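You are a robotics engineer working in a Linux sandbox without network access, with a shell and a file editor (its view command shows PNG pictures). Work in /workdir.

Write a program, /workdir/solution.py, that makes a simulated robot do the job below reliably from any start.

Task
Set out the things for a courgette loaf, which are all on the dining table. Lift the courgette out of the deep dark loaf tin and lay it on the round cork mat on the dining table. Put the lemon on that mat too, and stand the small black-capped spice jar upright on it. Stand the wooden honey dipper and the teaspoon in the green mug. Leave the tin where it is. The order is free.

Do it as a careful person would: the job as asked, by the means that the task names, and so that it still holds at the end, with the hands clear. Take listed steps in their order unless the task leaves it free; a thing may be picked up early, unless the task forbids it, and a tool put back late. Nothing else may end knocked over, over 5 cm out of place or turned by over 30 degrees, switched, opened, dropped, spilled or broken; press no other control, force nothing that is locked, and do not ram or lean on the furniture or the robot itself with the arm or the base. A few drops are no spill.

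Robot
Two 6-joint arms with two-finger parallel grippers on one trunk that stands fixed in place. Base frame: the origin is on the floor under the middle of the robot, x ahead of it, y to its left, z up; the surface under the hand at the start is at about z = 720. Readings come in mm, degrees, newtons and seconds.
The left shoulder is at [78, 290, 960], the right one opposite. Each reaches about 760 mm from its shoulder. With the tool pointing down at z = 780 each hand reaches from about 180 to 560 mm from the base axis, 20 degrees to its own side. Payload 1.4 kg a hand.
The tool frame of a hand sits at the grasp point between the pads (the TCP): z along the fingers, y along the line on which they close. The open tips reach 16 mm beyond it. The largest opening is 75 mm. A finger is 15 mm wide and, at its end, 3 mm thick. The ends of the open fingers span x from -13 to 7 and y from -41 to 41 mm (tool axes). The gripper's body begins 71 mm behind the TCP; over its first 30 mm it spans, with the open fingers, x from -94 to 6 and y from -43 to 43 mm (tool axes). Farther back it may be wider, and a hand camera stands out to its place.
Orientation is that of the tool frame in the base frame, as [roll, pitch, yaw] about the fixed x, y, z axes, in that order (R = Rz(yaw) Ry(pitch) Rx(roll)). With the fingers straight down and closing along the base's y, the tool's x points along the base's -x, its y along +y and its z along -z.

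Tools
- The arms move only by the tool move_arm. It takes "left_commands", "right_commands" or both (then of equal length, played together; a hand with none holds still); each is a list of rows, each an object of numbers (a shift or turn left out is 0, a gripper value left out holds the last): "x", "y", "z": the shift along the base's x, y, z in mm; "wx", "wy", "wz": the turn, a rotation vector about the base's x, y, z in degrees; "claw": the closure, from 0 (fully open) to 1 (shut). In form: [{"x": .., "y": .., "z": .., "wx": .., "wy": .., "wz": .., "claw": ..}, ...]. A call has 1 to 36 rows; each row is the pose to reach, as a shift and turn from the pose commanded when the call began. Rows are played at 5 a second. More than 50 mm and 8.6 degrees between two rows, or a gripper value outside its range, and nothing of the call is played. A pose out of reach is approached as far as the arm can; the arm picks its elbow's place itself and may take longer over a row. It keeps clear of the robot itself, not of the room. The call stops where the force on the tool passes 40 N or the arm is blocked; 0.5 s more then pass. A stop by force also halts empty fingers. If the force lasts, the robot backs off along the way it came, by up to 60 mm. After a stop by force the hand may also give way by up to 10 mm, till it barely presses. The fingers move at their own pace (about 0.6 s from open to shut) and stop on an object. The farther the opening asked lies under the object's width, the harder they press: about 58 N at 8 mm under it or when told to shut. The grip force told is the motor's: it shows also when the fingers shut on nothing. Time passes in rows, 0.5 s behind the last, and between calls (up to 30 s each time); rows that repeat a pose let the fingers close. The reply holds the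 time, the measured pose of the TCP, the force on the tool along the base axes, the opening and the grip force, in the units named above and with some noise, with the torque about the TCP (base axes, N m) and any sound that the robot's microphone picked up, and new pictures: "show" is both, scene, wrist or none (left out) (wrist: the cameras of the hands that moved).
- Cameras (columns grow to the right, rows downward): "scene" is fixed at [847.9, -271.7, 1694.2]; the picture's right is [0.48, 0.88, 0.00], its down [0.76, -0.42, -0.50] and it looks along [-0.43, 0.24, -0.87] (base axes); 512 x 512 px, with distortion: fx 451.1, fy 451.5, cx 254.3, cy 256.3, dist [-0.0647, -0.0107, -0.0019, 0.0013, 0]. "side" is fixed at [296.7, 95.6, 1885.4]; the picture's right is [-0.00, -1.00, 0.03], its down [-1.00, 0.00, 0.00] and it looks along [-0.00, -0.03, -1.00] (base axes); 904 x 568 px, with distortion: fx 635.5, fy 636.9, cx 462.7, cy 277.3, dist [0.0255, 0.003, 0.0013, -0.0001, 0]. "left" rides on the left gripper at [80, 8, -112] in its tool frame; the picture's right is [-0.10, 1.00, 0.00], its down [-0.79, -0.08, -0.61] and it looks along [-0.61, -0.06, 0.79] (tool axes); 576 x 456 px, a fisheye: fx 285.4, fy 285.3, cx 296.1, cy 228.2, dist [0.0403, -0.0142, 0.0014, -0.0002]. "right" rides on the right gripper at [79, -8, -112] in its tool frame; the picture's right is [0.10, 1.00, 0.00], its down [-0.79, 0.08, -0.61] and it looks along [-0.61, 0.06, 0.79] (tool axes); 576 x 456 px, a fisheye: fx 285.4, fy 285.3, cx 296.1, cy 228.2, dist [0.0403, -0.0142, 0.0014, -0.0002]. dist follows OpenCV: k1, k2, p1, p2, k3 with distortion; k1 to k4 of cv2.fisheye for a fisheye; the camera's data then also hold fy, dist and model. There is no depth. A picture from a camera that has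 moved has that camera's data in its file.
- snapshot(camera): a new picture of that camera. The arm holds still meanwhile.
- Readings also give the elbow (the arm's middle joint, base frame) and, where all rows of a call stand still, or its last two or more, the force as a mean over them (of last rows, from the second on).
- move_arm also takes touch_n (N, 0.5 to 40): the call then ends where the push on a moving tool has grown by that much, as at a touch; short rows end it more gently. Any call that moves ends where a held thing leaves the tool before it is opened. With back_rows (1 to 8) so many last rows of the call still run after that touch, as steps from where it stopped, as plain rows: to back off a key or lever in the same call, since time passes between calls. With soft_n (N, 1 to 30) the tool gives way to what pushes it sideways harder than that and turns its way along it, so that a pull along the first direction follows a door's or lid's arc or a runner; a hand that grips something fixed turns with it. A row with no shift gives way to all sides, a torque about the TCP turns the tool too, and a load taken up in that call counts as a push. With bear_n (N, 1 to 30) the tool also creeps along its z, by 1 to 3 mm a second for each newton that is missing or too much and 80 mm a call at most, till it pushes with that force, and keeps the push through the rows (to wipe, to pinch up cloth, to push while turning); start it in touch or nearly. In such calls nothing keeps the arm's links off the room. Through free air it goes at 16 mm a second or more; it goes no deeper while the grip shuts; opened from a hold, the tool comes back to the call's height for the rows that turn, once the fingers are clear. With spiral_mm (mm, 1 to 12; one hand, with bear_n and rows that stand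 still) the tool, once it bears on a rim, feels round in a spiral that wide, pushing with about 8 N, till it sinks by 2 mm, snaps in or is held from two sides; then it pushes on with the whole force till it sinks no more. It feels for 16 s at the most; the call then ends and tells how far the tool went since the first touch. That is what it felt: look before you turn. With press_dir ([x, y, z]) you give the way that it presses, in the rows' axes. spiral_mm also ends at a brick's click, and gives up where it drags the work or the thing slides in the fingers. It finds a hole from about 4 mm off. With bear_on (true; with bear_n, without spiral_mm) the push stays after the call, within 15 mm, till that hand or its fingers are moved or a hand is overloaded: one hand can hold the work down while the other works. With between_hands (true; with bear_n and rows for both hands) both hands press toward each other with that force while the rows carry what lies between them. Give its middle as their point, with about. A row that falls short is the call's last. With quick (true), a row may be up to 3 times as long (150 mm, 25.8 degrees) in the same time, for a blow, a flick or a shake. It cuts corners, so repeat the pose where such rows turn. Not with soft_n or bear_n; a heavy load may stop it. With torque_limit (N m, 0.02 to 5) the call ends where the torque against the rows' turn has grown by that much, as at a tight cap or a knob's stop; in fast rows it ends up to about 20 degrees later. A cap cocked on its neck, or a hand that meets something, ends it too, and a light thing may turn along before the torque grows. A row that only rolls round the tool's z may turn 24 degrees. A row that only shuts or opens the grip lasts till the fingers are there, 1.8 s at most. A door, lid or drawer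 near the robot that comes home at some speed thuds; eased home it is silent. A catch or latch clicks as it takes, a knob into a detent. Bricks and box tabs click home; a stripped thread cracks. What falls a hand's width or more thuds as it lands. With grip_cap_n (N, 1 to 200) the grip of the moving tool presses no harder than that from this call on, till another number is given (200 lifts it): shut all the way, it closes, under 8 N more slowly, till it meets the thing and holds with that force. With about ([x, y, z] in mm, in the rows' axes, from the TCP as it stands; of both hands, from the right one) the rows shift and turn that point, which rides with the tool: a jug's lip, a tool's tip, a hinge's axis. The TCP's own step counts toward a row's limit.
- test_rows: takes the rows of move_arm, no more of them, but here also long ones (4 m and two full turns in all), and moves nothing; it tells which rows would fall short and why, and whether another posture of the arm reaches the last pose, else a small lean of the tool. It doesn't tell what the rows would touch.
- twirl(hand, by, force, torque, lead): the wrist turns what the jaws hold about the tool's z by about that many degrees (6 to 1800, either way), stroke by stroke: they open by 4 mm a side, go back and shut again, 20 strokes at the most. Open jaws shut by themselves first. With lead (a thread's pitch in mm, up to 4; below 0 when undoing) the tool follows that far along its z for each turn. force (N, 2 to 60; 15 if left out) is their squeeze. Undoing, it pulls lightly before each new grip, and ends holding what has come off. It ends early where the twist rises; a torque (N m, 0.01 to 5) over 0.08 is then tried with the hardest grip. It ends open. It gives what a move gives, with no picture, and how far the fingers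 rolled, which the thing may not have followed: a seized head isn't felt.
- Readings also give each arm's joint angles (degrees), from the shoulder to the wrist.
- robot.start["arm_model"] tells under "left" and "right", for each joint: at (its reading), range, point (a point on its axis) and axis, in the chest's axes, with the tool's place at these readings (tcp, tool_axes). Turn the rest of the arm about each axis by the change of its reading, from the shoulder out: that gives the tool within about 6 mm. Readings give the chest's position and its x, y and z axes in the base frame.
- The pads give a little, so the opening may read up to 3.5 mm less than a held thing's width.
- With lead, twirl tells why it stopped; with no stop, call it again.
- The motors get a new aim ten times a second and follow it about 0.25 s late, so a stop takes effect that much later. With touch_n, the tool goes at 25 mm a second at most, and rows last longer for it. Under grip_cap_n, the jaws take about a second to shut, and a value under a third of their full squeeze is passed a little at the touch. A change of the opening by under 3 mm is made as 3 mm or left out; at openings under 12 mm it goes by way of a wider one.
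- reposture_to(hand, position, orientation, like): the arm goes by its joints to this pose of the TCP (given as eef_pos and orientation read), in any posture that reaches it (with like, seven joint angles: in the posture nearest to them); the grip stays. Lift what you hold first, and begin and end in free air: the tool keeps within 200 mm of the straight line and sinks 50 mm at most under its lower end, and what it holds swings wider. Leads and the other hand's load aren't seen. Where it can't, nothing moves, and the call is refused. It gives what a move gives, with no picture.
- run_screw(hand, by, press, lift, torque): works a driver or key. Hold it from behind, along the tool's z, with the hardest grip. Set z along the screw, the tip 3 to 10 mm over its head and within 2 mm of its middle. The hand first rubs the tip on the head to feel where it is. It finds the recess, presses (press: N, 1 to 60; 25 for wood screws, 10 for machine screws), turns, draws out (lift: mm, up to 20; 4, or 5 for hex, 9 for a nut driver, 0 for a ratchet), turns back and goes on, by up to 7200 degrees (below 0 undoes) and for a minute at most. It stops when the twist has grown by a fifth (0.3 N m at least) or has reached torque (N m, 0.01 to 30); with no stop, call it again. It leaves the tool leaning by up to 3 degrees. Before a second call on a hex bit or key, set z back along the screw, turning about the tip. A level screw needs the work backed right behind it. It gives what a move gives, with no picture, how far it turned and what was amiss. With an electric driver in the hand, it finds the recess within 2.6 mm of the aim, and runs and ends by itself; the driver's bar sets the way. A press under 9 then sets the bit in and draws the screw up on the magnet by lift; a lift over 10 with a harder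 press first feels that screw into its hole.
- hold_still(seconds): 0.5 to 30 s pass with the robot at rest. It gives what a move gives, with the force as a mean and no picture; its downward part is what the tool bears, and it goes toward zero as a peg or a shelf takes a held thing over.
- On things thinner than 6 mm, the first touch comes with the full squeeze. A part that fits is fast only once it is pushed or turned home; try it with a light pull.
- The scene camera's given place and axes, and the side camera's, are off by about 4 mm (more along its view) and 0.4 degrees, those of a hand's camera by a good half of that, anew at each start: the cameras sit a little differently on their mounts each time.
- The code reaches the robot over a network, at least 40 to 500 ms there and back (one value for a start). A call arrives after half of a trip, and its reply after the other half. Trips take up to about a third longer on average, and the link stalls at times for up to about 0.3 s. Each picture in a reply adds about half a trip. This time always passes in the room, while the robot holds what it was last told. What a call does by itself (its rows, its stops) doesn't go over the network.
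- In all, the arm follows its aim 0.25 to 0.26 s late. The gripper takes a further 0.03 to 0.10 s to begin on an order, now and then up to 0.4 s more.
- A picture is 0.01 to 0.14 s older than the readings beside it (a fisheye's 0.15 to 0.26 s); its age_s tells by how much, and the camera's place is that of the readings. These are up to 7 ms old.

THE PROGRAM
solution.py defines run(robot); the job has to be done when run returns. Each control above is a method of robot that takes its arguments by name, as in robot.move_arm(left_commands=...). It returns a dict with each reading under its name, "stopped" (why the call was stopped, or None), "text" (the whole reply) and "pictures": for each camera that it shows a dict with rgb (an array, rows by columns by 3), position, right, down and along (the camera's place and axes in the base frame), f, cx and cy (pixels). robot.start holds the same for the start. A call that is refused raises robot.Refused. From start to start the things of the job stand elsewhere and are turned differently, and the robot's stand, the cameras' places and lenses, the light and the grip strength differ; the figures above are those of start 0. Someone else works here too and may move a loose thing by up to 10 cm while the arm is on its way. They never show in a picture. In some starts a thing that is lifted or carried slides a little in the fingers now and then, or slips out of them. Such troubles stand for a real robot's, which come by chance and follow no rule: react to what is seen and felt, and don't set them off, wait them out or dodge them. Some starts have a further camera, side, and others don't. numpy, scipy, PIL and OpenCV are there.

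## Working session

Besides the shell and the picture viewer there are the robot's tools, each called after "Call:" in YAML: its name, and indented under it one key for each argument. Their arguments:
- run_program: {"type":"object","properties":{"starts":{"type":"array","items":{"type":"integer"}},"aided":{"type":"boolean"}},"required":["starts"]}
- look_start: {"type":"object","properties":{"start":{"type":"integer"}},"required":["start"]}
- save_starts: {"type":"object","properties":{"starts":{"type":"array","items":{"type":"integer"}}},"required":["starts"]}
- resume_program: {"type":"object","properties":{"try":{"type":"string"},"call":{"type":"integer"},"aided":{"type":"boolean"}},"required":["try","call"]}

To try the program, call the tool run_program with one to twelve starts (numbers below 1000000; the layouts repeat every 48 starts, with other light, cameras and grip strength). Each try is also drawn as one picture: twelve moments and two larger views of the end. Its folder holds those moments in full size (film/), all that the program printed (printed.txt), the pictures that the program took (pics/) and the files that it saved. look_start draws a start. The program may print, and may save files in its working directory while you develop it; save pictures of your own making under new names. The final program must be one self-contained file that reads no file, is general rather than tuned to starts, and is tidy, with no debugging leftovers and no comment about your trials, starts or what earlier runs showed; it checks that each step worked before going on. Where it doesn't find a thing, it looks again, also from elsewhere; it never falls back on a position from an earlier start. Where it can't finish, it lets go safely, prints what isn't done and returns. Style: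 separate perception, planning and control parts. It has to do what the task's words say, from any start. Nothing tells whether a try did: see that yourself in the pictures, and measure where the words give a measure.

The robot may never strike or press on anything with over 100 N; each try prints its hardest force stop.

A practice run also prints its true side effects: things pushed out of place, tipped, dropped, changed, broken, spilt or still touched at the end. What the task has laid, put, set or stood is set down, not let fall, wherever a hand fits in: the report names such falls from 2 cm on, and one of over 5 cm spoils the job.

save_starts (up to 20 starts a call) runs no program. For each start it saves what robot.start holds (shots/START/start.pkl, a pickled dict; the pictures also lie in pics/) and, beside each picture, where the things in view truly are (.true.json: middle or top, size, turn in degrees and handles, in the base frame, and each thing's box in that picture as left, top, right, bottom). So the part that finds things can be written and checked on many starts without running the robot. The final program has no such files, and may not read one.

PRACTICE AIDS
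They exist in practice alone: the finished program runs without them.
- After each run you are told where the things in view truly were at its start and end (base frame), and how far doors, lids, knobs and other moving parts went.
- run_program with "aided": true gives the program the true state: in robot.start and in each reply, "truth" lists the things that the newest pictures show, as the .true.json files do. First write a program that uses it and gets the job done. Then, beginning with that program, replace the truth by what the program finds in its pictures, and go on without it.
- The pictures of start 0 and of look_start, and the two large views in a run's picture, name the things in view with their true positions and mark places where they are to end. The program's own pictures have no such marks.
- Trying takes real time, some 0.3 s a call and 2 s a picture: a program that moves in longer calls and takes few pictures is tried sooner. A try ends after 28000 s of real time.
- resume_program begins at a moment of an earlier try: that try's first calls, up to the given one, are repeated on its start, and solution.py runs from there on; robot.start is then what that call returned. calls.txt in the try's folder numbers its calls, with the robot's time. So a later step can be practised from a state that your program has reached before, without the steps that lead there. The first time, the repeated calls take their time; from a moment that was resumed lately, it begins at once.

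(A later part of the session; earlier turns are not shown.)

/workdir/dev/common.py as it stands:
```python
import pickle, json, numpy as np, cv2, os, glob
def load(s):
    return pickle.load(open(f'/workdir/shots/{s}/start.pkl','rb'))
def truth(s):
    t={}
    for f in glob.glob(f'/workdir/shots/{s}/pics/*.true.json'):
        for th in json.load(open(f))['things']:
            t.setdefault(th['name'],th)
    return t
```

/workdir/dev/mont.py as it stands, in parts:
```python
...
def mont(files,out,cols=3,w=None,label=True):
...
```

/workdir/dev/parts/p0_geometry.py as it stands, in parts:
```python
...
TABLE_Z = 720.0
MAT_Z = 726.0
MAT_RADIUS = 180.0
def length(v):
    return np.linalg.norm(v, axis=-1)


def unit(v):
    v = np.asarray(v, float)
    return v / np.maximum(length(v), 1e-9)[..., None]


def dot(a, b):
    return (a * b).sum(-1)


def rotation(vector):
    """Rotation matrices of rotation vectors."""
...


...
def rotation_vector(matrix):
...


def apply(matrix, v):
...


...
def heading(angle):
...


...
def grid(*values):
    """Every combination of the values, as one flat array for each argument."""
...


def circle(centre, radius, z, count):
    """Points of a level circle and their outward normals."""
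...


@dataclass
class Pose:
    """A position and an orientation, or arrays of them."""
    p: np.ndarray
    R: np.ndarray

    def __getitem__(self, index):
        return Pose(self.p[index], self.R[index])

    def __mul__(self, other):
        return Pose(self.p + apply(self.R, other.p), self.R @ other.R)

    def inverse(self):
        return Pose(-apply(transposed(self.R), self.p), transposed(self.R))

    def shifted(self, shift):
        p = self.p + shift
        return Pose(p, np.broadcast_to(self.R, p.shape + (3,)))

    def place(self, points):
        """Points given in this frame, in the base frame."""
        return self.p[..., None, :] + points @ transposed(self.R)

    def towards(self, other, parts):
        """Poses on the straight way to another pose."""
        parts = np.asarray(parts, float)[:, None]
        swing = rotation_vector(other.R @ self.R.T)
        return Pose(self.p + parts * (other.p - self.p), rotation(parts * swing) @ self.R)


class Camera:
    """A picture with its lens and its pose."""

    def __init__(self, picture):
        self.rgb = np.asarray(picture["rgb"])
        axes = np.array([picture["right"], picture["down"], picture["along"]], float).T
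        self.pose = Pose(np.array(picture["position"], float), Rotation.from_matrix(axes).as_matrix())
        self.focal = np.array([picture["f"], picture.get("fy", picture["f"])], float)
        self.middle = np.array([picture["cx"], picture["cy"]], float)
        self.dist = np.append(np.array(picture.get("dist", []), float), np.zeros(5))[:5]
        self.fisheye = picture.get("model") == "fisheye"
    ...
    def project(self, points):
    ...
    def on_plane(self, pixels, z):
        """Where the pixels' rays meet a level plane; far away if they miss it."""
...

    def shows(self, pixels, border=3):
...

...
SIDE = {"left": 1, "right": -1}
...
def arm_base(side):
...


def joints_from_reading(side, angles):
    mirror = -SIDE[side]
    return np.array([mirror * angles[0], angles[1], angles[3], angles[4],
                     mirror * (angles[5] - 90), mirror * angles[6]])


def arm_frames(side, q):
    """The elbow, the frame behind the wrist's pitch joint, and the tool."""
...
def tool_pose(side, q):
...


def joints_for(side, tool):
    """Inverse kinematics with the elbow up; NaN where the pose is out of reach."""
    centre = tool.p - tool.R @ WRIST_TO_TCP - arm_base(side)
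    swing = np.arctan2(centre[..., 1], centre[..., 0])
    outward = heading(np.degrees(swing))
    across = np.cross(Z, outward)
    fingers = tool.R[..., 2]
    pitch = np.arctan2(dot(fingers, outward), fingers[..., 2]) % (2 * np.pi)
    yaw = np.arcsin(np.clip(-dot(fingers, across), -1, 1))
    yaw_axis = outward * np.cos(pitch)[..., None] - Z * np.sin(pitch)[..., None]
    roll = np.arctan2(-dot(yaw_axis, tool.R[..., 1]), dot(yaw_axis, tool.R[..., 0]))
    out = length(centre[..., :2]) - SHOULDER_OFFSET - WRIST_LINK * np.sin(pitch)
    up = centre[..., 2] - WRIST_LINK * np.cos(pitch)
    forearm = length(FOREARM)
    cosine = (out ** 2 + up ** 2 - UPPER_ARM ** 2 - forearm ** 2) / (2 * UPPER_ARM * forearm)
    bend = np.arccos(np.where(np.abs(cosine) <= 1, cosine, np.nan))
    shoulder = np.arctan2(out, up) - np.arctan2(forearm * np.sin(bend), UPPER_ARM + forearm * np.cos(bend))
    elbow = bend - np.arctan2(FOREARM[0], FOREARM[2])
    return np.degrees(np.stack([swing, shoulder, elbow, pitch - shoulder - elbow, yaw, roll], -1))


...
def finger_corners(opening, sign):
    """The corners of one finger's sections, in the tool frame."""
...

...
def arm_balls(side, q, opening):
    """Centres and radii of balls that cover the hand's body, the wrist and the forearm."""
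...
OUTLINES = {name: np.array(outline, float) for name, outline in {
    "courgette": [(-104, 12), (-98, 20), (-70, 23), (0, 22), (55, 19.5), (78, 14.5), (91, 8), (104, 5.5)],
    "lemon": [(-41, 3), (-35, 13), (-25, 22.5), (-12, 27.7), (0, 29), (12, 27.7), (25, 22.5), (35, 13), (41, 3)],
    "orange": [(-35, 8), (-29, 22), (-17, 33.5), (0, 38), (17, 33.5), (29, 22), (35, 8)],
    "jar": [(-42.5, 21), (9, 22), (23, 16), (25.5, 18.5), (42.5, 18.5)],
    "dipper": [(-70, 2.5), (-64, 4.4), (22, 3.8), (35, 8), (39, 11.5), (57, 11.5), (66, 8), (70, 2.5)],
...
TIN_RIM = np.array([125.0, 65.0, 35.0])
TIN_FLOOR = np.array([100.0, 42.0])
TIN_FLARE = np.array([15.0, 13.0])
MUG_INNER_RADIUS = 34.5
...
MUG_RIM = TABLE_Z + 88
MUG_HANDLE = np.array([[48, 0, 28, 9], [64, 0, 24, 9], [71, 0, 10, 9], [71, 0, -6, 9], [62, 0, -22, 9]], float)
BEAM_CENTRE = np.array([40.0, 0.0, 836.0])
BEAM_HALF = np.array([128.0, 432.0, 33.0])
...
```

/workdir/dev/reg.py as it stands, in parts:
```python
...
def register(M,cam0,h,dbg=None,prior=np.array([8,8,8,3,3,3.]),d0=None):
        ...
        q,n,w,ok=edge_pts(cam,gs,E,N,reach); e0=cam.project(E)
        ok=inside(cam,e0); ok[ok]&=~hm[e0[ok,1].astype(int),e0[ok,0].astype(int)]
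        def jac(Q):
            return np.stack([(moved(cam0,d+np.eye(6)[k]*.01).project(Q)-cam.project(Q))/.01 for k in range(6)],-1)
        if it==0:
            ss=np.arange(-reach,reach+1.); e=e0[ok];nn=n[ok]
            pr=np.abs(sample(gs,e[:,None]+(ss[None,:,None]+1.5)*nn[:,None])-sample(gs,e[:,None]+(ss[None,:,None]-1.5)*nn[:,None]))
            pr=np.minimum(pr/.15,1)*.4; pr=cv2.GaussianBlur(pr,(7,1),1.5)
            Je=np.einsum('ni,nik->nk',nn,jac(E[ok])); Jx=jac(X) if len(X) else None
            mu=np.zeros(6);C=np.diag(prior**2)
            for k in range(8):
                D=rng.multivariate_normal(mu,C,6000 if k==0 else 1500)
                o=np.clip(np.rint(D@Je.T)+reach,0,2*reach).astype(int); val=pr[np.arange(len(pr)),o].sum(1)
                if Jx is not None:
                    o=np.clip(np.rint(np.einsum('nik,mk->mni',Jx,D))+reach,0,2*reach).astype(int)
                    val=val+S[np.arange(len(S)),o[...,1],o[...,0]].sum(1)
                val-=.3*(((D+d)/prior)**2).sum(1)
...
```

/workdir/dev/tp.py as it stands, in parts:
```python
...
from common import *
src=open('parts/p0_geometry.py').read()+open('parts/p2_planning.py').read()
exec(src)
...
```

```bash
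cd /workdir/dev; python3 - <<'E'
s=open('parts/p0_geometry.py').read()
old=s[s.index('@dataclass\nclass Thing:'):]
new='''@dataclass
class Thing:
    """A thing's middle, its axis and a direction across it: that of the mug's
    handle, or of the width of the spoon's bowl or of the tin."""
    name: str
    centre: np.ndarray
    axis: np.ndarray
    across: np.ndarray

    @classmethod
    def at(cls, name, frame):
        return cls(name, frame.p, frame.R[:, 0], frame.R[:, 1])

    @property
    def outline(self):
        return OUTLINES[self.name]

    @property
    def upright(self):
        return self.axis[2] > 0.9

    def radius_at(self, along):
        return np.interp(along, *self.outline.T)

    def frame(self):
        return Pose(self.centre, np.stack([self.axis, self.across, np.cross(self.axis, self.across)], -1))

    def moved(self, pose):
        """This thing, given in the pose's frame, in the base frame."""
        return Thing.at(self.name, pose * self.frame())

    def ends(self):
        return self.centre + np.outer(self.outline[[0, -1], 0], self.axis)

    def balls(self):
        """Balls (place along the axis, radius) that fill the thing."""
        end = self.outline[-1, 0]
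        along = np.linspace(-end, end, 15)[1:-1]
        return along, np.minimum(self.radius_at(along), end - np.abs(along) + 2)

    def lowest(self):
        along, radius = self.outline.T
        if self.name == "spoon":
            radius = radius * 0.45
        return (self.centre[2] + along * self.axis[2] - radius * length(self.axis[:2])).min()

    def resting(self, z):
        return replace(self, centre=self.centre + Z * (z - self.lowest()))

    def distance(self, points):
        """How far the points are outside the thing."""
        if self.name == "tin":
            local = np.abs((points - self.centre) @ self.frame().R)
            height = points[..., 2] - TIN_BOTTOM
            hollow = (TIN_FLOOR + TIN_FLARE * (height / 66)[..., None] - local[..., :2]).min(-1)
            return np.maximum(box_distance(local - TIN_RIM), np.minimum(hollow, height))
        along = (points - self.centre) @ self.axis
        across = np.sqrt(np.maximum(dot(points - self.centre, points - self.centre) - along ** 2, 0))
        radial = across - self.radius_at(along)
        if self.name == "mug":
            radial = np.maximum(radial, MUG_INNER_RADIUS - across)
        distance = box_distance(np.stack([radial, np.abs(along) - self.outline[-1, 0]], -1))
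        if self.name == "mug":
            for up, out, radius in MUG_HANDLE:
                distance = np.minimum(distance, length(points - self.centre - up * Z - out * self.across) - radius)
        return distance


def box_distance(excess):
    return length(np.maximum(excess, 0)) + np.minimum(excess.max(-1), 0)


def lying(name, xy, direction, z=TABLE_Z):
    """A thing at rest on its side; the dipper's thick head lifts that end."""
    axis = unit(heading(direction) + (0.068 if name == "dipper" else 0.0) * Z)
    thing = Thing(name, np.array([xy[0], xy[1], z + TIN_RIM[2]]), axis, heading(direction + 90))
    return thing if name == "tin" else thing.resting(z)


def standing(name, xy, direction=0.0, z=TABLE_Z):
    return Thing(name, np.array([xy[0], xy[1], z]), Z, heading(direction)).resting(z)
'''
s=s.replace(old,new)
s=s.replace('''MUG_HANDLE = np.array([[48, 0, 28, 9], [64, 0, 24, 9], [71, 0, 10, 9], [71, 0, -6, 9], [62, 0, -22, 9]], float)''','''MUG_HANDLE = np.array([[28, 48, 9], [24, 64, 9], [10, 71, 9], [-6, 71, 9], [-22, 62, 9]], float)''')
s=s.replace("TIN_FLOOR = np","TIN_BOTTOM = TABLE_Z + 4\nTIN_FLOOR = np")
s=s.replace('''def joints_for(side, tool):''','''def gravity_torques(side, q, load):
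    """Roughly what each joint bears, in N m, with a load in kg."""
    elbow, wrist, tool = arm_frames(side, q + np.vstack([np.zeros(6), np.eye(6)]))
    hand = tool.p + tool.R @ np.array([-40.0, 0.0, -110.0])
    moment = (1.2 * elbow + wrist.p + 1.1 * hand + load * tool.p)[:, 2]
    return (moment[1:] - moment[0]) * 9.81e-3 / np.radians(1)


def joints_for(side, tool):''')
s=s.replace('''def joints_from_reading(side, angles):
    mirror = -SIDE[side]
    return np.array([mirror * angles[0], angles[1], angles[3], angles[4],
                     mirror * (angles[5] - 90), mirror * angles[6]])
''','''def joints_from_reading(side, reply):
    angles, mirror = reply[f"{side}_joint angles"], -SIDE[side]
    return np.array([mirror * angles[0], angles[1], angles[3], angles[4],
                     mirror * (angles[5] - 90), mirror * angles[6]])
''')
s=s.replace('''    def place(self, points):
        """Points''','''    def nudged(self, change):
        """Shifted and turned a little (three values each), along its own axes."""
        return self * Pose(change[:3], rotation(change[3:]))

    def place(self, points):
        """Points''')
open('parts/p0_geometry.py','w').write(s)
E
cat > parts/p1a_calibration.py <<'E'


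# ----------------------------------------------------------------------------
# Perception: where the cameras and the hands truly are
# ----------------------------------------------------------------------------

TABLE_RADIUS = 567.0
PATCH = 16


def blur(image, sigma):
    return cv2.GaussianBlur(image, (0, 0), sigma)


def grown(mask, pixels):
    """The mask widened, or narrowed if pixels is negative."""
    kernel = np.ones((2 * abs(pixels) + 1,) * 2, np.uint8)
    return (cv2.dilate if pixels > 0 else cv2.erode)(mask.astype(np.uint8), kernel) > 0


def sample(image, pixels):
    flat = np.asarray(pixels, np.float32).reshape(-1, pixels.shape[-2], 2)
    if not flat.size:
        return np.zeros(pixels.shape[:-1], np.float32)
    return cv2.remap(np.asarray(image, np.float32), flat, None, cv2.INTER_LINEAR).reshape(pixels.shape[:-1])


def masked_blur(image, mask, sigma):
    weight = mask.astype(np.float32)
    return blur(image * weight, sigma) / (blur(weight, sigma) + 1e-4)


def log_grey(rgb):
    return np.log(rgb.astype(np.float32).mean(-1) + 5)


def log_colours(rgb, sigma):
    """Brightness, red against green and blue against green, as logarithms."""
    logs = np.log(blur(rgb.astype(np.float32), sigma) + 5)
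    return np.stack([logs.mean(-1), logs[..., 0] - logs[..., 1], logs[..., 2] - logs[..., 1]], -1)


def bare_marble(rgb, table):
    """Those of the table's pixels that show nothing but its top, and their colour."""
    colours = log_colours(rgb, 1.0)
    if table.sum() < 200:
        return np.zeros_like(table), np.array([4.8, 0.0, 0.03])
    light = colours[..., 0]
    white = np.median(colours[table & (light >= np.median(light[table]))], 0)
    smooth = np.abs(blur(light, 0.7) - blur(light, 2.0)) < 0.035
    bare = table & smooth & (length(colours[..., 1:] - white[1:]) < 0.09) & (light > white[0] - 0.9)
    return grown(grown(bare, -3), 2), white


def texture(grey, mask, sigma):
    """The fine pattern within the mask, brought to an even contrast."""
    pattern = (masked_blur(grey, mask, sigma) - masked_blur(grey, mask, 7)) * mask
    return pattern / np.sqrt(blur(pattern * pattern, 10) + 0.006 ** 2)


def find_circle(camera, radius, z, centres):
    """The centre round which the picture shows the clearest rim of that radius."""
    grey = blur(log_grey(camera.rgb), 1.5)
    best = None
    for candidates in (centres, np.column_stack(grid(np.arange(-16, 17, 2), np.arange(-16, 17, 2)))):
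        candidates = candidates if best is None else best + candidates
        rim, normals = circle((0, 0), radius, z, 150)
        points = np.column_stack([candidates, np.zeros(len(candidates))])[:, None] + rim
        width = 12 if best is None else 4
        inner, outer = camera.project(points - width * normals), camera.project(points + width * normals)
        step = np.abs(sample(grey, inner) - sample(grey, outer)) * camera.shows(inner) * camera.shows(outer)
        best = candidates[np.minimum(step, 0.25).sum(-1).argmax()]
    return best


def find_mat(camera):
    """The middle of the largest round patch of cork colour."""
    colours = log_colours(camera.rgb, 2.0)
    warmth = colours[..., 1] - colours[..., 2]
    x, y = np.meshgrid(np.arange(0.0, 1100, 5), np.arange(-900.0, 900, 5))
    pixels = camera.project(np.stack([x, y, np.full_like(x, MAT_Z)], -1))
    warmth = sample(warmth - np.percentile(warmth, 15), pixels)
    cork = (((warmth > 0.22) & (warmth < 0.7)) * 2.0 - 1) * camera.shows(pixels)
    radius = length(np.stack(np.meshgrid(*[np.arange(-215.0, 216, 5)] * 2), -1))
    kernel = np.where(radius < MAT_RADIUS - 8, 1.0, np.where(radius < 215, -1.5, 0.0))
    best = cv2.filter2D(cork, -1, kernel, borderType=cv2.BORDER_CONSTANT).argmax()
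    return find_circle(camera, MAT_RADIUS - 4, MAT_Z, np.array([[x.flat[best], y.flat[best]]]))


class Calibration:
    """A Kalman filter for the errors of the arms' readings and of the cameras' places.

    The scene camera's picture serves as a map of the table top. Each picture
    of a hand's camera is matched to that map, by the pattern of the marble and
    the cork and by the rims of the table and the mat."""

    ARM_SPREADS = {"offset": [1.5, 2.0, 2.0, 3.5, 2.5, 2.5], "gain": [0.5] * 6,
                   "sag": [0.01, 0.2, 0.3, 0.8, 0.8, 0.8], "wander": [0.12, 0.12, 0.15, 0.3, 0.3, 0.3],
                   "mount": [2.2, 2.2, 2.5, 0.25, 0.25, 0.25]}
    USUAL_JOINTS = np.array([0.0, 20.0, 100.0, 30.0, 0.0, 0.0])

    def __init__(self):
        spreads = {"scene": [4, 4, 6, 0.4, 0.4, 0.4], "table": [8, 8, 8], "mat": [6, 6]}
        spreads.update({(side, part): spread for side in SIDE for part, spread in self.ARM_SPREADS.items()})
        ends = np.cumsum([len(spread) for spread in spreads.values()])
        self.slots = {key: np.arange(end - len(spread), end) for (key, spread), end in zip(spreads.items(), ends)}
        self.state = np.zeros(ends[-1])
        self.covariance = np.diag(np.concatenate(list(spreads.values())) ** 2)
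        self.load = dict.fromkeys(SIDE, 0.0)
        self.last_joints = dict.fromkeys(SIDE, self.USUAL_JOINTS)
        self.map = None

    def part(self, key, state=None):
        return (self.state if state is None else state)[self.slots[key]]

    def _likeness(self, side, q):
        return np.exp(-(length(q - self.last_joints[side]) / 40) ** 2)

    def _error_terms(self, side, q):
        return {"offset": 1.0, "gain": (q - self.USUAL_JOINTS) / 50, "wander": self._likeness(side, q),
                "sag": gravity_torques(side, q, self.load[side])}

    def joint_error(self, side, q):
        """What has to be added to the joints' readings."""
        return sum(term * self.part((side, name)) for name, term in self._error_terms(side, q).items())

    def scene_camera(self, camera, state=None):
        return camera.at(camera.pose.nudged(self.part("scene", state)))

    def hand_camera(self, side, camera, q, state=None, terms=None):
        terms = terms or self._error_terms(side, q)
        error = sum(term * self.part((side, name), state) for name, term in terms.items())
        tools = tool_pose(side, np.stack([q, q + error]))
        return camera.at((tools[1] * tools[0].inverse() * camera.pose).nudged(self.part((side, "mount"), state)))

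    def mount(self, side, camera, q):
        """A hand's camera in the frame of its tool."""
        return camera.at((tool_pose(side, q).inverse() * camera.pose).nudged(self.part((side, "mount"))))

    def edge_room(self, xy):
        table = self.part("table")
        return table[2] - length(xy - table[:2])

    def ground(self, camera, state=None):
        """For each pixel, the point of the table or the mat behind it, and masks of these two."""
        pixels = camera.pixels()
        rays = camera.rays(pixels)
        step = rays / np.minimum(rays[..., 2:], -1e-3)
        points, cork = (camera.pose.p + step * (z - camera.pose.p[2]) for z in (TABLE_Z, MAT_Z))
        from_mat = length(cork[..., :2] - self.part("mat", state))
        seen = camera.shows(pixels) & (rays[..., 2] < -0.25)
        mat = seen & (from_mat < MAT_RADIUS - 20)
        table = seen & (from_mat > MAT_RADIUS + 8) & (self.edge_room(points[..., :2]) > 10)
        points[mat] = cork[mat]
        return points, table, mat

    def take_map(self, camera, hidden):
        """Finds the table and the mat in the scene camera's picture and keeps it as the map."""
        mat = find_mat(camera)
        centres = mat + np.column_stack(grid(np.arange(-420, 421, 14), np.arange(-420, 421, 14)))
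        centres = centres[length(centres - mat) < TABLE_RADIUS - MAT_RADIUS + 20]
        self.state[self.slots["table"]] = [*find_circle(camera, TABLE_RADIUS, TABLE_Z, centres), TABLE_RADIUS]
        self.state[self.slots["mat"]] = mat
        self._filter(lambda state: self.scene_camera(camera, state), hidden, ["scene"])
        _, table, mat = self.ground(self.scene_camera(camera))
        self.map = camera, log_grey(camera.rgb), (bare_marble(camera.rgb, table & ~hidden)[0] | mat) & ~hidden

    def register(self, side, camera, q, hidden):
        """Learns from a picture of a hand's camera. Tells whether it matched the map."""
        wander, kept = self.slots[side, "wander"], 0.9 * self._likeness(side, q)
        self.state[wander] *= kept
        self.covariance[wander] *= kept
        self.covariance[:, wander] *= kept
        self.covariance[wander, wander] += (1 - kept ** 2) * np.square(self.ARM_SPREADS["wander"])
        self.last_joints[side] = q
        terms = self._error_terms(side, q)
        return self._filter(lambda state: self.hand_camera(side, camera, q, state, terms), hidden,
                            ["scene"] + [(side, part) for part in self.ARM_SPREADS])

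    def _rims(self, state):
        table = self.part("table", state)
        rims = circle(table, table[2], TABLE_Z, 240), circle(self.part("mat", state), MAT_RADIUS, MAT_Z - 2, 60)
        return np.vstack([rim[0] for rim in rims]), np.vstack([rim[1] for rim in rims])

    def _rim_cues(self, camera, state, hidden, reach):
        """Which points of the rims are in view, their normals in the picture, and
        how strong an edge lies at each step along these."""
        points, outward = self._rims(state)
        pixels = camera.project(points)
        tangents = unit(camera.project(points + np.cross(Z, outward)) - pixels)
        shown = np.flatnonzero(camera.shows(pixels, 6) & (sample(grown(hidden, 3), pixels) == 0))
        normals = tangents[shown, ::-1] * [1, -1]
        grey = blur(log_grey(camera.rgb), 0.8 + reach / 30)
        profile = sample(grey, pixels[shown, None] + np.arange(-reach - 1, reach + 2)[:, None] * normals[:, None])
        return shown, normals, np.abs(profile[:, 2:] - profile[:, :-2])

    def _patch_cues(self, camera, state, hidden, reach):
        """Patches of the map (pixel and height), the directions in which each has a
        pattern, and how well it matches the picture at each shift."""
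        patches, firmness, scores = [], [], []
        if self.map is not None:
            map_camera, map_grey, map_mask = self.map
            points, table, mat = self.ground(camera, state)
            source = self.scene_camera(map_camera, state).project(points)
            known = (sample(map_mask, source) > 0.99) & (table | mat)
            bare, white = bare_marble(camera.rgb, grown(table | mat, reach) & ~hidden)
            warmth = (log_colours(camera.rgb, 1.5) - white) @ np.array([0, 1, -1])
            bare |= grown((warmth > 0.15) & (warmth < 0.6) & grown(mat, reach) & ~hidden, -4)
            margin = PATCH + reach
            expected = np.pad(texture(sample(map_grey, source), known, 1.0), PATCH)
            seen = np.pad(texture(log_grey(camera.rgb), bare, 1.5), margin)
            for row, column in 8 + 20 * np.argwhere((known & ~hidden)[8::20, 8::20]):
                patch = expected[row:row + 2 * PATCH + 1, column:column + 2 * PATCH + 1]
                if (patch * patch).mean() > 0.2:
                    window = seen[row:row + 2 * margin + 1, column:column + 2 * margin + 1]
                    scores.append(cv2.matchTemplate(window, patch, cv2.TM_CCORR) / patch.size)
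                    slopes = np.reshape(np.gradient(patch)[::-1], (2, -1))
                    tensor = slopes @ slopes.T
                    firmness.append(np.linalg.cholesky(2 * tensor / np.trace(tensor) + 1e-6 * np.eye(2)).T)
                    patches.append([*source[row, column], points[row, column, 2]])
        return (np.reshape(patches, (-1, 3)), np.reshape(firmness, (-1, 2, 2)),
                np.reshape(scores, (-1, 2 * reach + 1, 2 * reach + 1)))

    def _pixel_slopes(self, camera_for, state, slots, rims, patches):
        """How the rim points and the patches move in the picture with each value of the state."""
        def pixels(state):
            points = self._rims(state)[0][rims]
            if len(patches):
                on_table = self.scene_camera(self.map[0], state).on_plane(patches[:, :2], patches[:, 2])
                points = np.vstack([points, on_table])
            return camera_for(state).project(points)

        middle = pixels(state)
        slopes = np.zeros(middle.shape + state.shape)
        for slot in slots:
            slopes[..., slot] = (pixels(state + 0.01 * (np.arange(len(state)) == slot)) - middle) / 0.01
        return slopes[:len(rims)], slopes[len(rims):]

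    def _modes(self, slopes):
        """The six likely changes of the state that move the picture most."""
        root = np.linalg.cholesky(self.covariance)
        return root @ np.linalg.svd(slopes.reshape(-1, len(root)) @ root, full_matrices=False)[2][:6].T

    def _search(self, rim_slopes, edges, patch_slopes, scores, reach):
        """The change of the state under which most cues agree, by guided random sampling."""
        modes = self._modes(np.vstack([rim_slopes, patch_slopes.reshape(-1, len(self.state))]))
        edges = 0.4 * np.minimum(edges / 0.08, 1)
        random, mean, covariance = np.random.default_rng(0), np.zeros(6), 1.3 * np.eye(6)
        for count in [5000] + [1200] * 7:
            draws = random.multivariate_normal(mean, covariance, count)
            along, shifts = (np.clip(np.rint(slopes @ modes @ draws.T).astype(int) + reach, 0, 2 * reach)
                             for slopes in (rim_slopes, patch_slopes))
            value = (np.take_along_axis(edges, along, 1).sum(0) - 0.3 * dot(draws, draws)
                     + scores[np.arange(len(scores))[:, None], shifts[:, 1], shifts[:, 0]].sum(0))
            best = draws[np.argsort(-value)[:60]]
            mean, covariance = best[:15].mean(0), 1.5 * np.cov(best.T)
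        return modes @ best[0]

    def _filter(self, camera_for, hidden, parts):
        slots = np.concatenate([self.slots[key] for key in parts + ["table", "mat"]])
        state, information = self.state, np.linalg.inv(self.covariance)
        rims = self._rim_cues(camera_for(state), state, hidden, 1)[0]
        slopes = self._pixel_slopes(camera_for, state, slots, rims, np.zeros((0, 3)))[0]
        spread = np.sqrt(dot(slopes @ self.covariance, slopes).sum(-1))
        first = int(np.clip(2.5 * np.median(spread), 5, 48)) if len(rims) else 8
        for reach in [first, 6, 4] if first > 8 else [first, 4]:
            camera = camera_for(state)
            rims, normals, edges = self._rim_cues(camera, state, hidden, reach)
            patches, firmness, scores = self._patch_cues(camera, state, hidden, reach)
            if len(rims) + 2 * len(patches) < 20:
                return False
            rim_slopes, patch_slopes = self._pixel_slopes(camera_for, state, slots, rims, patches)
            rim_slopes = np.einsum("ni,nik->nk", normals, rim_slopes)
            if reach > 8:
                state = state + self._search(rim_slopes, edges, patch_slopes, scores, reach)
                continue
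            rim_shifts, rim_found = peaks(edges, 0.05)
            patch_shifts, patch_found = peaks(scores, 0.15)
            slopes = np.vstack([rim_slopes[rim_found], *(firmness @ patch_slopes)[patch_found]])
            shifts = np.append(rim_shifts[rim_found], apply(firmness, patch_shifts[:, ::-1])[patch_found])
            shifts, misses = shifts + slopes @ (state - self.state), shifts
            for scale in (3.0, 2.0, 1.2, 1.0, 1.0):
                weighted = slopes.T / (1 + (misses / scale) ** 2) / 2.0 ** 2
                covariance = np.linalg.inv(information + weighted @ slopes)
                change = covariance @ weighted @ shifts
                misses = shifts - slopes @ change
            state = self.state + change
        agreeing = (np.abs(misses) < 1.2).sum()
        if agreeing < max(0.45 * (len(rims) + 2 * len(patches)), 50 if first > 12 else 15):
            return False
        self.state, self.covariance = state, (covariance + covariance.T) / 2
        return True


def peaks(scores, least):
    """For each row or square of scores, where its peak lies from its middle, and whether it has one."""
    count, shape = len(scores), np.array(scores.shape[1:])
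    best = np.column_stack(np.unravel_index(scores.reshape(count, shape.prod()).argmax(1), shape))
    inner = np.clip(best, 1, shape - 2)

    def at(places):
        return scores[(np.arange(count), *places.T)]

    fine = [(at(inner - step) - at(inner + step)) / (2 * (at(inner - step) + at(inner + step)) - 4 * at(inner) - 1e-9)
            for step in np.eye(len(shape), dtype=int)]
    return inner + np.column_stack(fine) - shape // 2, (best == inner).all(1) & (at(best) > least)
E
cat > parts/p1b_masks.py <<'E'


def fill(mask, pixels, value=1):
    """Fills the convex hull of the pixels."""
    corners = np.rint(np.clip(pixels, -2000, 2000) * 16).astype(np.int32).reshape(-1, 2)
    cv2.fillConvexPoly(mask, cv2.convexHull(corners), value, cv2.LINE_8, 4)


def hand_mask(mounted, opening):
    """What its own hand hides from a camera, given in the tool's frame."""
    mask = np.zeros(mounted.rgb.shape[:2], np.uint8)
    for sign in (-1, 1):
        sections = mounted.project(finger_corners(opening, sign))
        for pair in zip(sections, sections[1:]):
            fill(mask, np.array(pair))
    mask[int(mounted.project(np.array([6.0, 0.0, -56.0]))[1]):] = 1
    return grown(mask, 4)


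def robot_mask(camera, arms):
    """What the beam and the arms (side, joints and opening) hide from a camera."""
    mask = np.zeros(camera.rgb.shape[:2], np.uint8)
    for y in np.linspace(-BEAM_HALF[1], BEAM_HALF[1], 17)[:-1]:
        fill(mask, camera.project(np.column_stack(grid(
            BEAM_CENTRE[0] + BEAM_HALF[0] * np.array([0, 0.5, 1]), [y, y + BEAM_HALF[1] / 8],
            BEAM_CENTRE[2] + BEAM_HALF[2] * np.array([-1, 1])))))
    for side, q, opening in arms:
        elbow, wrist, tool = arm_frames(side, q)
        centres, radii = arm_balls(side, q, opening)
        links = np.vstack([np.linspace(arm_base(side), elbow, 6), np.linspace(elbow, wrist.p, 6)])
        centres, radii = np.vstack([centres, links]), np.append(radii, [55.0] * len(links))
        sizes = camera.focal[0] * radii / np.maximum((centres - camera.pose.p) @ camera.pose.R[:, 2], 60)
        for pixel, size in zip(np.clip(camera.project(centres), -2000, 2000), sizes):
            cv2.circle(mask, (round(pixel[0]), round(pixel[1])), int(size) + 2, 1, -1)
        for sign in (-1, 1):
            fill(mask, camera.project(tool.place(finger_corners(opening, sign).reshape(-1, 3))))
    return grown(mask, 1)
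E
cat > tc.py <<'E'
import sys,time,pickle
from common import *
exec(''.join(open('parts/'+f).read() for f in ('p0_geometry.py','p1a_calibration.py','p1b_masks.py')))
np.set_printoptions(precision=1,suppress=True,linewidth=200)
if sys.argv[1]=='maps':
  for s in range(60):
    st=load(s); cam=Camera(st['pictures']['scene']); C=Calibration(); t0=time.time()
    hid=robot_mask(cam,[(h,joints_from_reading(h,st),75) for h in SIDE])
    C.take_map(cam,hid); m=np.array(truth(s)['round place mat']['centre'][:2])
    print(s,C.part('mat')-m,C.part('table')-[*(m+[219,230]),567],C.part('scene'),np.sqrt(np.diag(C.covariance))[6].round(1),'%.1f'%(time.time()-t0))
else:
    run=sys.argv[1]; L=pickle.load(open(f'../runs/{run}/log.pkl','rb')); C=Calibration(); D=pickle.load(open(f'reg_{run}.pkl','rb')); k=0
    m=np.array([t for t in L[0][2]['truth'] if 'mat' in t['name']][0]['centre'][:2]); ims=[]
    for tag,cmd,r in L[1:]:
        if tag!='snap': last=r; continue
        for c,p in r['pictures'].items():
            cam=Camera(p)
            if c=='scene' and C.map is None: C.take_map(cam,robot_mask(cam,[(h,joints_from_reading(h,last),75) for h in SIDE]))
            if c in SIDE:
                q=joints_from_reading(c,last); t0=time.time(); before=C.hand_camera(c,cam,q).pose
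                hid=hand_mask(C.mount(c,cam,q),last[c+'_gripper_width'])|robot_mask(C.hand_camera(c,cam,q),[])
                ok=C.register(c,cam,q,hid); after=C.hand_camera(c,cam,q).pose; o=D[k];k+=1
                print(c[0],ok,'jump',after.p-before.p,rotation_vector(after.R@before.R.T),'vs old',after.p-o['pos']-o['d'][:3],rotation_vector(after.R@o['R'].T)-o['d'][3:],'mat',C.part('mat')-m,'%.1f'%(time.time()-t0))
                im=cam.rgb[:,:,::-1].copy(); im[hid,2]=160; ims.append(im)
    from mont import mont; mont(ims[:9],'a.png',3)
    for k in C.slots: print(k,C.part(k))
E
python3 tc.py maps; python3 tc.py 004_start1;  python3 tc.py 006_start10; python3 tc.py 005_start1
```

```text
0 [7.3 3.4] [10.6  0.9 -1. ] [-0.6 -0.6 -1.9  0.1 -0.1  0. ] 4.9 0.3
1 [0.2 0.7] [ 1.1 -0.9  0.3] [ 1.5  0.2  4.6  0.1 -0.   0.2] 5.0 0.2
2 [ 1.7 -8.2] [ -0.1 -13.1  -5.1] [-0.5  0.8 -7.1  0.2  0.1  0.1] 5.2 0.3
3 [-9.9 -4.1] [-9.6 -6.3 -1.3] [-1.1 -0.3  8.1  0.   0.  -0. ] 5.1 0.3
4 [-14. -10.] [-593.  -64.    0.] [0. 0. 0. 0. 0. 0.] 8.0 0.2
5 [6.5 2.5] [10.5  2.1  1. ] [-0.7 -0.3  3.1  0.1 -0.  -0. ] 5.0 0.3
6 [-3.8 -7.3] [ -6.6 -10.7  -4.8] [-0.8 -0.7  3.5  0.1  0.1  0. ] 4.9 0.2
7 [-9.8 -3.3] [-12.6  -4.2  -2.6] [-1.6 -0.2  2.  -0.  -0.1 -0.1] 4.9 0.2
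8 [-3.  3.] [-598. -415.    0.] [0. 0. 0. 0. 0. 0.] 8.0 0.2
9 [-16.   11.8] [-18.1  16.7   1.7] [-0.3 -2.2 10.  -0.2 -0.2  0. ] 4.9 0.3
10 [-6.  7.] [-609. -131.    0.] [0. 0. 0. 0. 0. 0.] 8.0 0.2
11 [-6.  7.] [-425.  117.    0.] [0. 0. 0. 0. 0. 0.] 8.0 0.3
12 [ 1.2 -9.8] [  0.1 -12.5  -2.5] [-1.8  0.3  4.5 -0.  -0.1 -0. ] 4.9 0.2
13 [  8. -10.] [-515.   36.    0.] [0. 0. 0. 0. 0. 0.] 8.0 0.3
14 [-6. -9.] [-611. -165.    0.] [0. 0. 0. 0. 0. 0.] 8.0 0.3
15 [ 4.4 -5.8] [ 5.1 -8.5 -1.8] [0.6 0.3 2.6 0.1 0.1 0.1] 5.0 0.4
16 [-0.3  3.2] [ 0.4  2.6 -0.9] [-0.3 -1.3  4.6 -0.1  0.1  0.1] 5.1 0.2
17 [-2.2  3.8] [-2.1  2.5 -1.5] [ 0.4 -0.9 -1.   0.2  0.1  0.1] 4.9 0.3
18 [ 0. 10.] [-393.  132.    0.] [0. 0. 0. 0. 0. 0.] 8.0 0.2
19 [-1.1 12.6] [ 0.6 13.4  1. ] [ 0.  -1.5  1.5  0.1 -0.   0.1] 4.9 0.3
20 [11. 18.] [-598. -314.    0.] [0. 0. 0. 0. 0. 0.] 8.0 0.3
21 [-4.   7.6] [-3.2  6.3 -1.3] [-0.1 -0.7  0.7  0.1  0.   0. ] 4.9 0.3
22 [-7. -7.] [-622. -209.    0.] [0. 0. 0. 0. 0. 0.] 8.0 0.3
23 [-0.2  2.4] [2.2 2.2 0.9] [-0.  -1.4  3.3  0.  -0.   0.1] 4.7 0.3
24 [ -6. -18.] [-607. -278.    0.] [0. 0. 0. 0. 0. 0.] 8.0 0.3
25 [-19.  -4.] [-608. -332.    0.] [0. 0. 0. 0. 0. 0.] 8.0 0.3
26 [ 3.6 -1.2] [ 3.8 -2.1 -1.6] [ 0.4  1.5  3.2 -0.2 -0.  -0.1] 4.9 0.2
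27 [ 9.5 -2.2] [10.3 -4.5 -1.8] [-0.1  1.7  3.4 -0.2 -0.  -0.1] 4.9 0.3
28 [-14.  -5.] [-583.  -43.    0.] [0. 0. 0. 0. 0. 0.] 8.0 0.3
29 [-2. -9.] [-611. -215.    0.] [0. 0. 0. 0. 0. 0.] 8.0 0.2
30 [-12.1   1.3] [-6.4 -0.3  4.6] [ 0.8 -0.2 -0.5  0.  -0.1  0.2] 5.0 0.2
31 [ 0.5 -6.1] [ 3.  -5.9  5.7] [ 0.3 -2.3  2.2 -0.1  0.   0. ] 4.7 0.2
32 [0. 2.] [-621. -256.    0.] [0. 0. 0. 0. 0. 0.] 8.0 0.2
33 [ 1. -8.] [-618. -296.    0.] [0. 0. 0. 0. 0. 0.] 8.0 0.3
34 [-10.   8.] [-595. -404.    0.] [0. 0. 0. 0. 0. 0.] 8.0 0.2
35 [-13.   6.] [-500.   74.    0.] [0. 0. 0. 0. 0. 0.] 8.0 0.4
36 [2. 4.] [-571. -418.    0.] [0. 0. 0. 0. 0. 0.] 8.0 0.3
37 [-3.5  5.6] [-3.2  7.3  1.3] [ 1.4 -1.6  5.6 -0.  -0.1  0.2] 5.0 0.2
38 [ 5. 11.] [-432. -353.    0.] [0. 0. 0. 0. 0. 0.] 8.0 0.2
39 [-10.   3.] [-617. -165.    0.] [0. 0. 0. 0. 0. 0.] 8.0 0.2
40 [-2.3  0.7] [-1.7  0.2 -0.5] [-0.3 -1.   8.3 -0.  -0.1  0. ] 5.0 0.2
41 [ 1.6 -3.1] [ 2.6 -2.9  1. ] [ 0.1  1.7  6.3 -0.1 -0.1 -0.1] 5.0 0.3
42 [ -2. -13.] [-553. -437.    0.] [0. 0. 0. 0. 0. 0.] 8.0 0.3
43 [-1.1  4.4] [-0.5  4.3  0.6] [ 1.4 -0.6  3.9  0.1  0.   0.1] 5.0 0.3
44 [ 2.8 -5. ] [ 7.8 -8.9 -0.6] [-0.8 -0.8  2.   0.   0.  -0.1] 4.9 0.2
45 [-9.  -3.8] [-9.4 -4.9 -0.8] [-1.5 -0.4  7.3 -0.1 -0.1 -0.1] 4.8 0.3
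46 [-15.2   7.7] [-8.4  7.2  4.5] [ 1.   0.4 -2.1  0.2 -0.1  0.2] 5.0 0.3
47 [-14.   6.] [-487.   72.    0.] [0. 0. 0. 0. 0. 0.] 8.0 0.3
48 [1. 3.] [-600. -101.    0.] [0. 0. 0. 0. 0. 0.] 8.0 0.4
49 [ 6. -3.] [-559. -421.    0.] [0. 0. 0. 0. 0. 0.] 8.0 0.3
50 [-10.  -3.] [-581. -409.    0.] [0. 0. 0. 0. 0. 0.] 8.0 0.3
51 [  8. -10.] [-177.  166.    0.] [0. 0. 0. 0. 0. 0.] 8.0 0.3
52 [ 9. -4.] [-562.  -62.    0.] [0. 0. 0. 0. 0. 0.] 8.0 0.3
53 [-14.6   3. ] [-9.4  4.4  3.6] [ 0.4  0.1  0.2  0.2 -0.1  0.1] 5.2 0.3
54 [10.  5.] [-577. -367.    0.] [0. 0. 0. 0. 0. 0.] 8.0 0.2
55 [ 7. -9.] [-586. -103.    0.] [0. 0. 0. 0. 0. 0.] 8.0 0.3
56 [-0.6 10. ] [ 1.6  7.5 -0.5] [ 1.4 -0.7  9.8 -0.1 -0.   0. ] 4.9 0.3
57 [-3.  6.] [-506.   58.    0.] [0. 0. 0. 0. 0. 0.] 8.0 0.3
58 [-13.  -1.] [-578. -429.    0.] [0. 0. 0. 0. 0. 0.] 8.0 0.3
59 [ 3.8 -4.6] [ 5.8 -6.4 -1.1] [-0.8 -0.9  4.3 -0.  -0.  -0. ] 5.0 0.3
l True jump [-5.4  1.4  4.1] [ 0.2 -0.1 -1.1] vs old [2.2 0.6 1.9] [-0.1  0.1  0.1] mat [-0.3  0.9] 0.9
l True jump [ 4.9 -1.6 -8.1] [ 0.5 -0.5  0. ] vs old [3.3 0.6 1.1] [ 0.1  0.  -0.1] mat [1.6 1. ] 0.7
l True jump [-1.4 -0.5 -0.1] [-0.   0.1 -0.3] vs old [ 3.4 -0.5  0.2] [ 0.  -0.1  0. ] mat [2.1 1.3] 0.9
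l True jump [ 0.2  0.5 -1.5] [ 0.  -0.3 -0.1] vs old [3.6 2.3 1.2] [ 0.   0.  -0.1] mat [1.9 2.3] 0.7
l True jump [-0.1 -1.  -0.2] [-0.4 -0.1 -0.1] vs old [3.4 1.5 0.7] [ 0.  -0.  -0.1] mat [1.8 2.5] 0.9
l True jump [-0.4  0.6  0.6] [ 0.1 -0.   0.1] vs old [ 2.4 -0.  -0.5] [ 0.1 -0.1  0.1] mat [1.4 2.4] 0.4
l True jump [ 0.5  1.  -0.6] [0.2 0.2 0. ] vs old [1.5 0.8 0.3] [ 0.  -0.   0.1] mat [1.4 2.8] 0.5
l True jump [ 0.7  1.4 -1.2] [ 0.5 -0.1 -0.2] vs old [2.  1.8 1.2] [ 0.1 -0.1 -0. ] mat [1.2 3. ] 0.6
l True jump [ 0.2 -0.3  0.3] [-0.2 -0.2 -0.2] vs old [2.  1.6 1.4] [ 0.   0.  -0.1] mat [1.2 3. ] 0.4
l True jump [-0.4 -0.2  0.6] [-0.2  0.1 -0.1] vs old [3.  1.  0.3] [ 0.1 -0.  -0. ] mat [1.2 3. ] 0.4
l True jump [ 0.  -0.2  0.4] [-0.2 -0.1 -0. ] vs old [2.3 1.3 0.5] [ 0.1 -0.  -0.1] mat [1.2 3. ] 0.3
l True jump [ 0.3 -0.1 -0.3] [ 0.1 -0.1 -0.2] vs old [2.6 2.3 1.1] [ 0.1  0.  -0.1] mat [1.3 3.1] 0.5
l True jump [ 0.7 -0.6 -0.1] [-0.3 -0.2 -0.1] vs old [2.3 1.8 0.8] [ 0.1 -0.  -0. ] mat [1.2 3.1] 0.5
l True jump [ 0.5  0.  -0.2] [-0.  -0.3  0.1] vs old [1.9 1.4 0.4] [ 0.  -0.1 -0.1] mat [1.1 3.1] 0.4
r True jump [ 5.8  1.6 -1.5] [-3.4  1.6  1. ] vs old [1.2 1.1 0.4] [-0. -0. -0.] mat [0.7 2.5] 0.9
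r True jump [ 0.9 -2.8 10.5] [-0.5  0.4 -0.1] vs old [ 1.2 -0.5 -1.3] [-0.  -0.2 -0.1] mat [-0.7  1.5] 0.6
r True jump [ 8.4 -4.9  2.1] [-1.6 -0.2 -0.6] vs old [-5.  -0.3 -1.1] [-0.1 -0.7 -0.3] mat [-2.  -0.6] 0.5
r True jump [ 0.5 -0.4  2. ] [-0.  -0.2 -0. ] vs old [-0.3 -1.2 -0.2] [ 0.  -0.1 -0.3] mat [-2.  -0.9] 0.7
r True jump [-0.4 -2.3  1. ] [-0.3  0.3 -0.3] vs old [-4.7 -0.9 -0.5] [-0.1 -0.4 -0.6] mat [-3.  -1.7] 0.4
r True jump [0.4 2.7 2.7] [ 0.5 -0.4 -0. ] vs old [-3.  -4.8  1.3] [ 0.4 -0.1 -0.3] mat [-3.5 -2.4] 0.6
r True jump [ 1.3 -0.9 -0.2] [-0.3 -0.5  0.3] vs old [-2.2 -1.2  0.9] [ 0.   0.  -0.5] mat [-3.7 -2.7] 0.4
r True jump [0.5 0.8 0.4] [ 0.6 -0.3 -0.1] vs old [-3.8 -3.3  0.2] [ 0.1 -0.1 -0.4] mat [-3.7 -2.9] 0.6
r True jump [-2.9 -0.4 -4.1] [ 0.3  1.6 -0.5] vs old [-3.2 -4.3 -0.2] [-0.  -0.1 -0.5] mat [-4.7 -3.6] 0.6
r True jump [0.3 0.7 0.2] [-0.   0.3  0.2] vs old [-3.8 -4.3  0.1] [ 0.1 -0.1 -0.5] mat [-4.7 -3.9] 0.4
r True jump [ 1.  -0.3  2.2] [-0.  -0.4 -0.3] vs old [-3.3 -5.3  0.6] [ 0.1 -0.  -0.5] mat [-4.8 -4.1] 0.4
r True jump [-0.2 -0.7  1.9] [ 0.7 -0.2 -0.4] vs old [-6.6 -5.1 -0.1] [ 0.  -0.3 -0.5] mat [-5.6 -5. ] 0.4
r True jump [ 0.4  0.3 -0.7] [-0.  -0.3 -0.3] vs old [-5.2 -6.3  2.3] [ 0.4  0.1 -0.5] mat [-6.3 -6.3] 0.4
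r True jump [-1.3  2.1 -2.1] [ 0.8 -0.1 -0.4] vs old [-8.4 -7.   2.3] [ 0.1  0.2 -0.5] mat [-7.1 -7.8] 0.3
scene [-17.8   5.6   4.4   0.2   0.5   0.8]
table [776.7 -61.4 568.6]
mat [ 552.9 -287.8]
('left', 'offset') [-1.1 -1.6  0.1 -0.2  0.6  0.9]
('left', 'gain') [-0.3  0.1  0.2 -0.1 -0.3  0. ]
('left', 'sag') [ 0.  -0.1 -0.1 -0.2 -0.1  0. ]
('left', 'wander') [-0.   0.  -0.  -0.1  0.2 -0.2]
('left', 'mount') [ 0.9 -0.   0.2  0.1  0.2  0.2]
('right', 'offset') [ 0.1  0.8 -1.9  2.9  2.1 -2.6]
('right', 'gain') [-0.8  0.5  0.5  0.7  0.1  0.1]
('right', 'sag') [ 0.   0.  -0.2 -0.3  0.1 -0. ]
('right', 'wander') [ 0.1  0.   0.1 -0.2 -0.3  0.7]
('right', 'mount') [ 0.7 -2.5  1.5  0.  -0.2 -0.3]
l True jump [-6.6  4.8 14. ] [ 1.   5.  -0.2] vs old [-13.2  12.6   2.6] [ 0.2 -0.8 -0.3] mat [-5.9  6.8] 0.6
l False jump [ 0. -0. -0.] [-0. -0.  0.] vs old [-14.9  13.4   6.8] [ 0.4 -1.4 -0.2] mat [-5.9  6.8] 0.6
l True jump [-1.7  0.7 -2.2] [-0.2  1.1  0.2] vs old [-11.1  10.    2.7] [ 0.1 -0.5 -0.1] mat [-8.3  5.8] 0.5
l True jump [-5.6  1.  -5.1] [0.  1.3 0.2] vs old [-13.2   9.7   2.5] [ 0.2 -0.2  0.1] mat [-9.3  5.7] 0.5
l False jump [ 0. -0.  0.] [-0. -0. -0.] vs old [-12.7   9.    2.7] [-0.1 -0.4  0.2] mat [-9.3  5.7] 0.5
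l True jump [-0.4 -1.5  0.3] [ 0.4  0.1 -0.4] vs old [-13.7   9.1   3.4] [-0.  -0.2  0. ] mat [-9.6  5.9] 0.5
l False jump [-0.  0. -0.] [-0.  0.  0.] vs old [-14.3   5.1   5.4] [-0.5 -0.1 -0. ] mat [-9.6  5.9] 0.5
l False jump [-0.  0. -0.] [-0.  0.  0.] vs old [-20.    2.5   4. ] [-0.2 -0.1  0.2] mat [-9.6  5.9] 0.3
l False jump [ 0. -0. -0.] [-0.  0.  0.] vs old [-16.    3.4   5.1] [-0.2  0.3  0.1] mat [-9.6  5.9] 0.5
l False jump [-0.  0. -0.] [-0.  0.  0.] vs old [-11.   11.8  10.1] [-0.2  0.2 -1.1] mat [-9.6  5.9] 0.4
scene [-0.3 -5.5  4.3  0.3 -0.4 -0.5]
table [209.6  -5.  566.7]
mat [ 500.4 -274.1]
('left', 'offset') [ 0.4  1.3 -2.1  6.6 -1.3  0.2]
('left', 'gain') [ 0.  -0.3  0.3 -0.  -0.  -0.1]
('left', 'sag') [ 0.  -0.  -0.  -0.3 -0.  -0. ]
('left', 'wander') [-0. -0. -0.  0. -0.  0.]
('left', 'mount') [ 0.3 -0.4 -1.6 -0.   0.   0. ]
('right', 'offset') [0. 0. 0. 0. 0. 0.]
('right', 'gain') [0. 0. 0. 0. 0. 0.]
('right', 'sag') [0. 0. 0. 0. 0. 0.]
('right', 'wander') [0. 0. 0. 0. 0. 0.]
('right', 'mount') [0. 0. 0. 0. 0. 0.]
r True jump [ 4.5 -1.6  4. ] [-1.3  1.9  3.3] vs old [-1.7 -3.1 -0.9] [ 0.2 -0.5  0.2] mat [-0.7 -0.4] 0.5
r True jump [0.2 0.1 0.4] [-0.1  0.1  0. ] vs old [-1.5 -2.8 -0.7] [ 0.2 -0.4  0.2] mat [-0.8 -0.2] 0.3
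r True jump [0.3 0.2 0.1] [0.  0.1 0.1] vs old [-1.3 -3.  -0.3] [ 0.2 -0.4  0.3] mat [-0.8 -0.1] 0.3
r True jump [ 0.1 -0.1  0.2] [-0.  0.  0.] vs old [-1.3 -2.6 -0.8] [ 0.1 -0.4  0.3] mat [-0.8  0.1] 0.3
r True jump [ 0.1 -0.1  0.1] [ 0. -0.  0.] vs old [-1.2 -2.5 -0.8] [ 0.1 -0.4  0.3] mat [-0.8  0.2] 0.3
r True jump [-3.  -0.1  3.8] [-0.1 -0.3  0.1] vs old [-4.9 -3.5 -0.3] [ 0.2 -0.4  0.4] mat [-5. -0.] 0.5
r True jump [-0.4  0.1  0.3] [-0.1  0.1 -0. ] vs old [-4.8 -2.8  0.1] [-0.  -0.3  0.4] mat [-5.3  0.1] 0.3
r True jump [-0.3  0.2  0.3] [0.  0.1 0.1] vs old [-5.2 -3.2 -0.2] [ 0.1 -0.4  0.5] mat [-5.6  0.2] 0.4
r True jump [-0.3 -0.   0.5] [-0.  0.  0.] vs old [-5.3 -3.2 -0.3] [ 0.1 -0.4  0.5] mat [-5.9  0.2] 0.4
r True jump [ 1.8 -6.7 -0.3] [-0.9 -0.1  0.3] vs old [-9.6 -6.6  0.7] [ 0.1 -0.2  0.7] mat [-7.9 -2. ] 0.6
l True jump [-3.1 -1.2  3.5] [-0.6 -1.8 -0.2] vs old [-6.6 -1.4  1.7] [0.  0.1 0.1] mat [-7.1 -1.8] 0.5
r True jump [-0.6 -3.5 -0.2] [-0.6  0.   0.1] vs old [-8.9 -4.8  1.8] [-0.1  0.2  0.6] mat [-9.2 -2.2] 0.6
l True jump [-1.4 -0.8 -0.5] [-0.  -0.   0.1] vs old [-8.7 -2.   1.4] [0.  0.1 0.1] mat [-9.1 -2.1] 0.3
r True jump [-0.2 -2.5 -0.3] [-0.2  0.   0.2] vs old [-10.7  -3.3   1.1] [-0.2 -0.1  0.6] mat [-10.4  -1.6] 0.6
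l True jump [-0.7 -0.6 -0.4] [-0.  -0.   0.1] vs old [-11.   -2.4   0.8] [0.  0.1 0.2] mat [-10.3  -1.5] 0.3
r True jump [-0.   0.  -0.5] [-0.4  0.1  0.3] vs old [-10.1  -4.1   0.6] [0.1 0.  0.6] mat [-10.4  -1.6] 0.6
l True jump [-0.6 -0.3 -0.2] [-0.  0.  0.] vs old [-11.7  -3.2   0.6] [0.  0.  0.2] mat [-10.4  -1.6] 0.3
r True jump [-2.  -0.5  0.1] [-0.3 -0.1  0.6] vs old [-11.8  -6.2   0.9] [0.3 0.  0.6] mat [-11.   -1.4] 0.6
l True jump [-0.3 -0.3 -0.2] [-0. -0.  0.] vs old [-12.7  -3.    0.6] [0.  0.1 0.3] mat [-10.9  -1.3] 0.3
r True jump [ 0.4 -0.3 -0.2] [-0.3 -0.2 -0.1] vs old [-12.2  -5.8  -0.4] [ 0.1 -0.2  0.6] mat [-10.9  -1.4] 0.4
l True jump [-0.3 -0.2 -0. ] [ 0. -0.  0.] vs old [-13.2  -2.9   0. ] [-0.   0.   0.3] mat [-10.9  -1.4] 0.3
r True jump [ 0.2 -0.5 -0.4] [-0.2 -0.   0. ] vs old [-10.4  -3.9   1. ] [-0.   0.   0.6] mat [-11.   -1.4] 0.6
l True jump [-0.3 -0.2 -0.1] [ 0. -0.  0.] vs old [-13.   -3.1   0.6] [0.  0.  0.3] mat [-11.   -1.4] 0.3
scene [-7.   1.2 11.8  0.3 -0.3 -0.2]
table [768.2 -48.6 568.6]
mat [ 549.  -281.4]
('left', 'offset') [-0.3 -2.8  1.6 -1.7  0.3 -0.8]
('left', 'gain') [ 0.   0.1  0.  -0.   0.  -0.1]
('left', 'sag') [ 0.   0.1 -0.2  0.   0.  -0. ]
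('left', 'wander') [-0. -0.  0.  0.  0. -0.]
('left', 'mount') [-1.2 -0.7  1.5  0.   0.1  0.1]
('right', 'offset') [ 0.6  0.5 -0.4  2.1  2.2 -3.3]
('right', 'gain') [-0.6 -0.4 -0.1 -0.2  0.  -0. ]
('right', 'sag') [-0.   0.  -0.1 -0.   0.  -0. ]
('right', 'wander') [-0.   0.1  0.1 -0.1  0.2 -0. ]
('right', 'mount') [ 2.1  0.8 -1.7 -0.1  0.1 -0. ]
```

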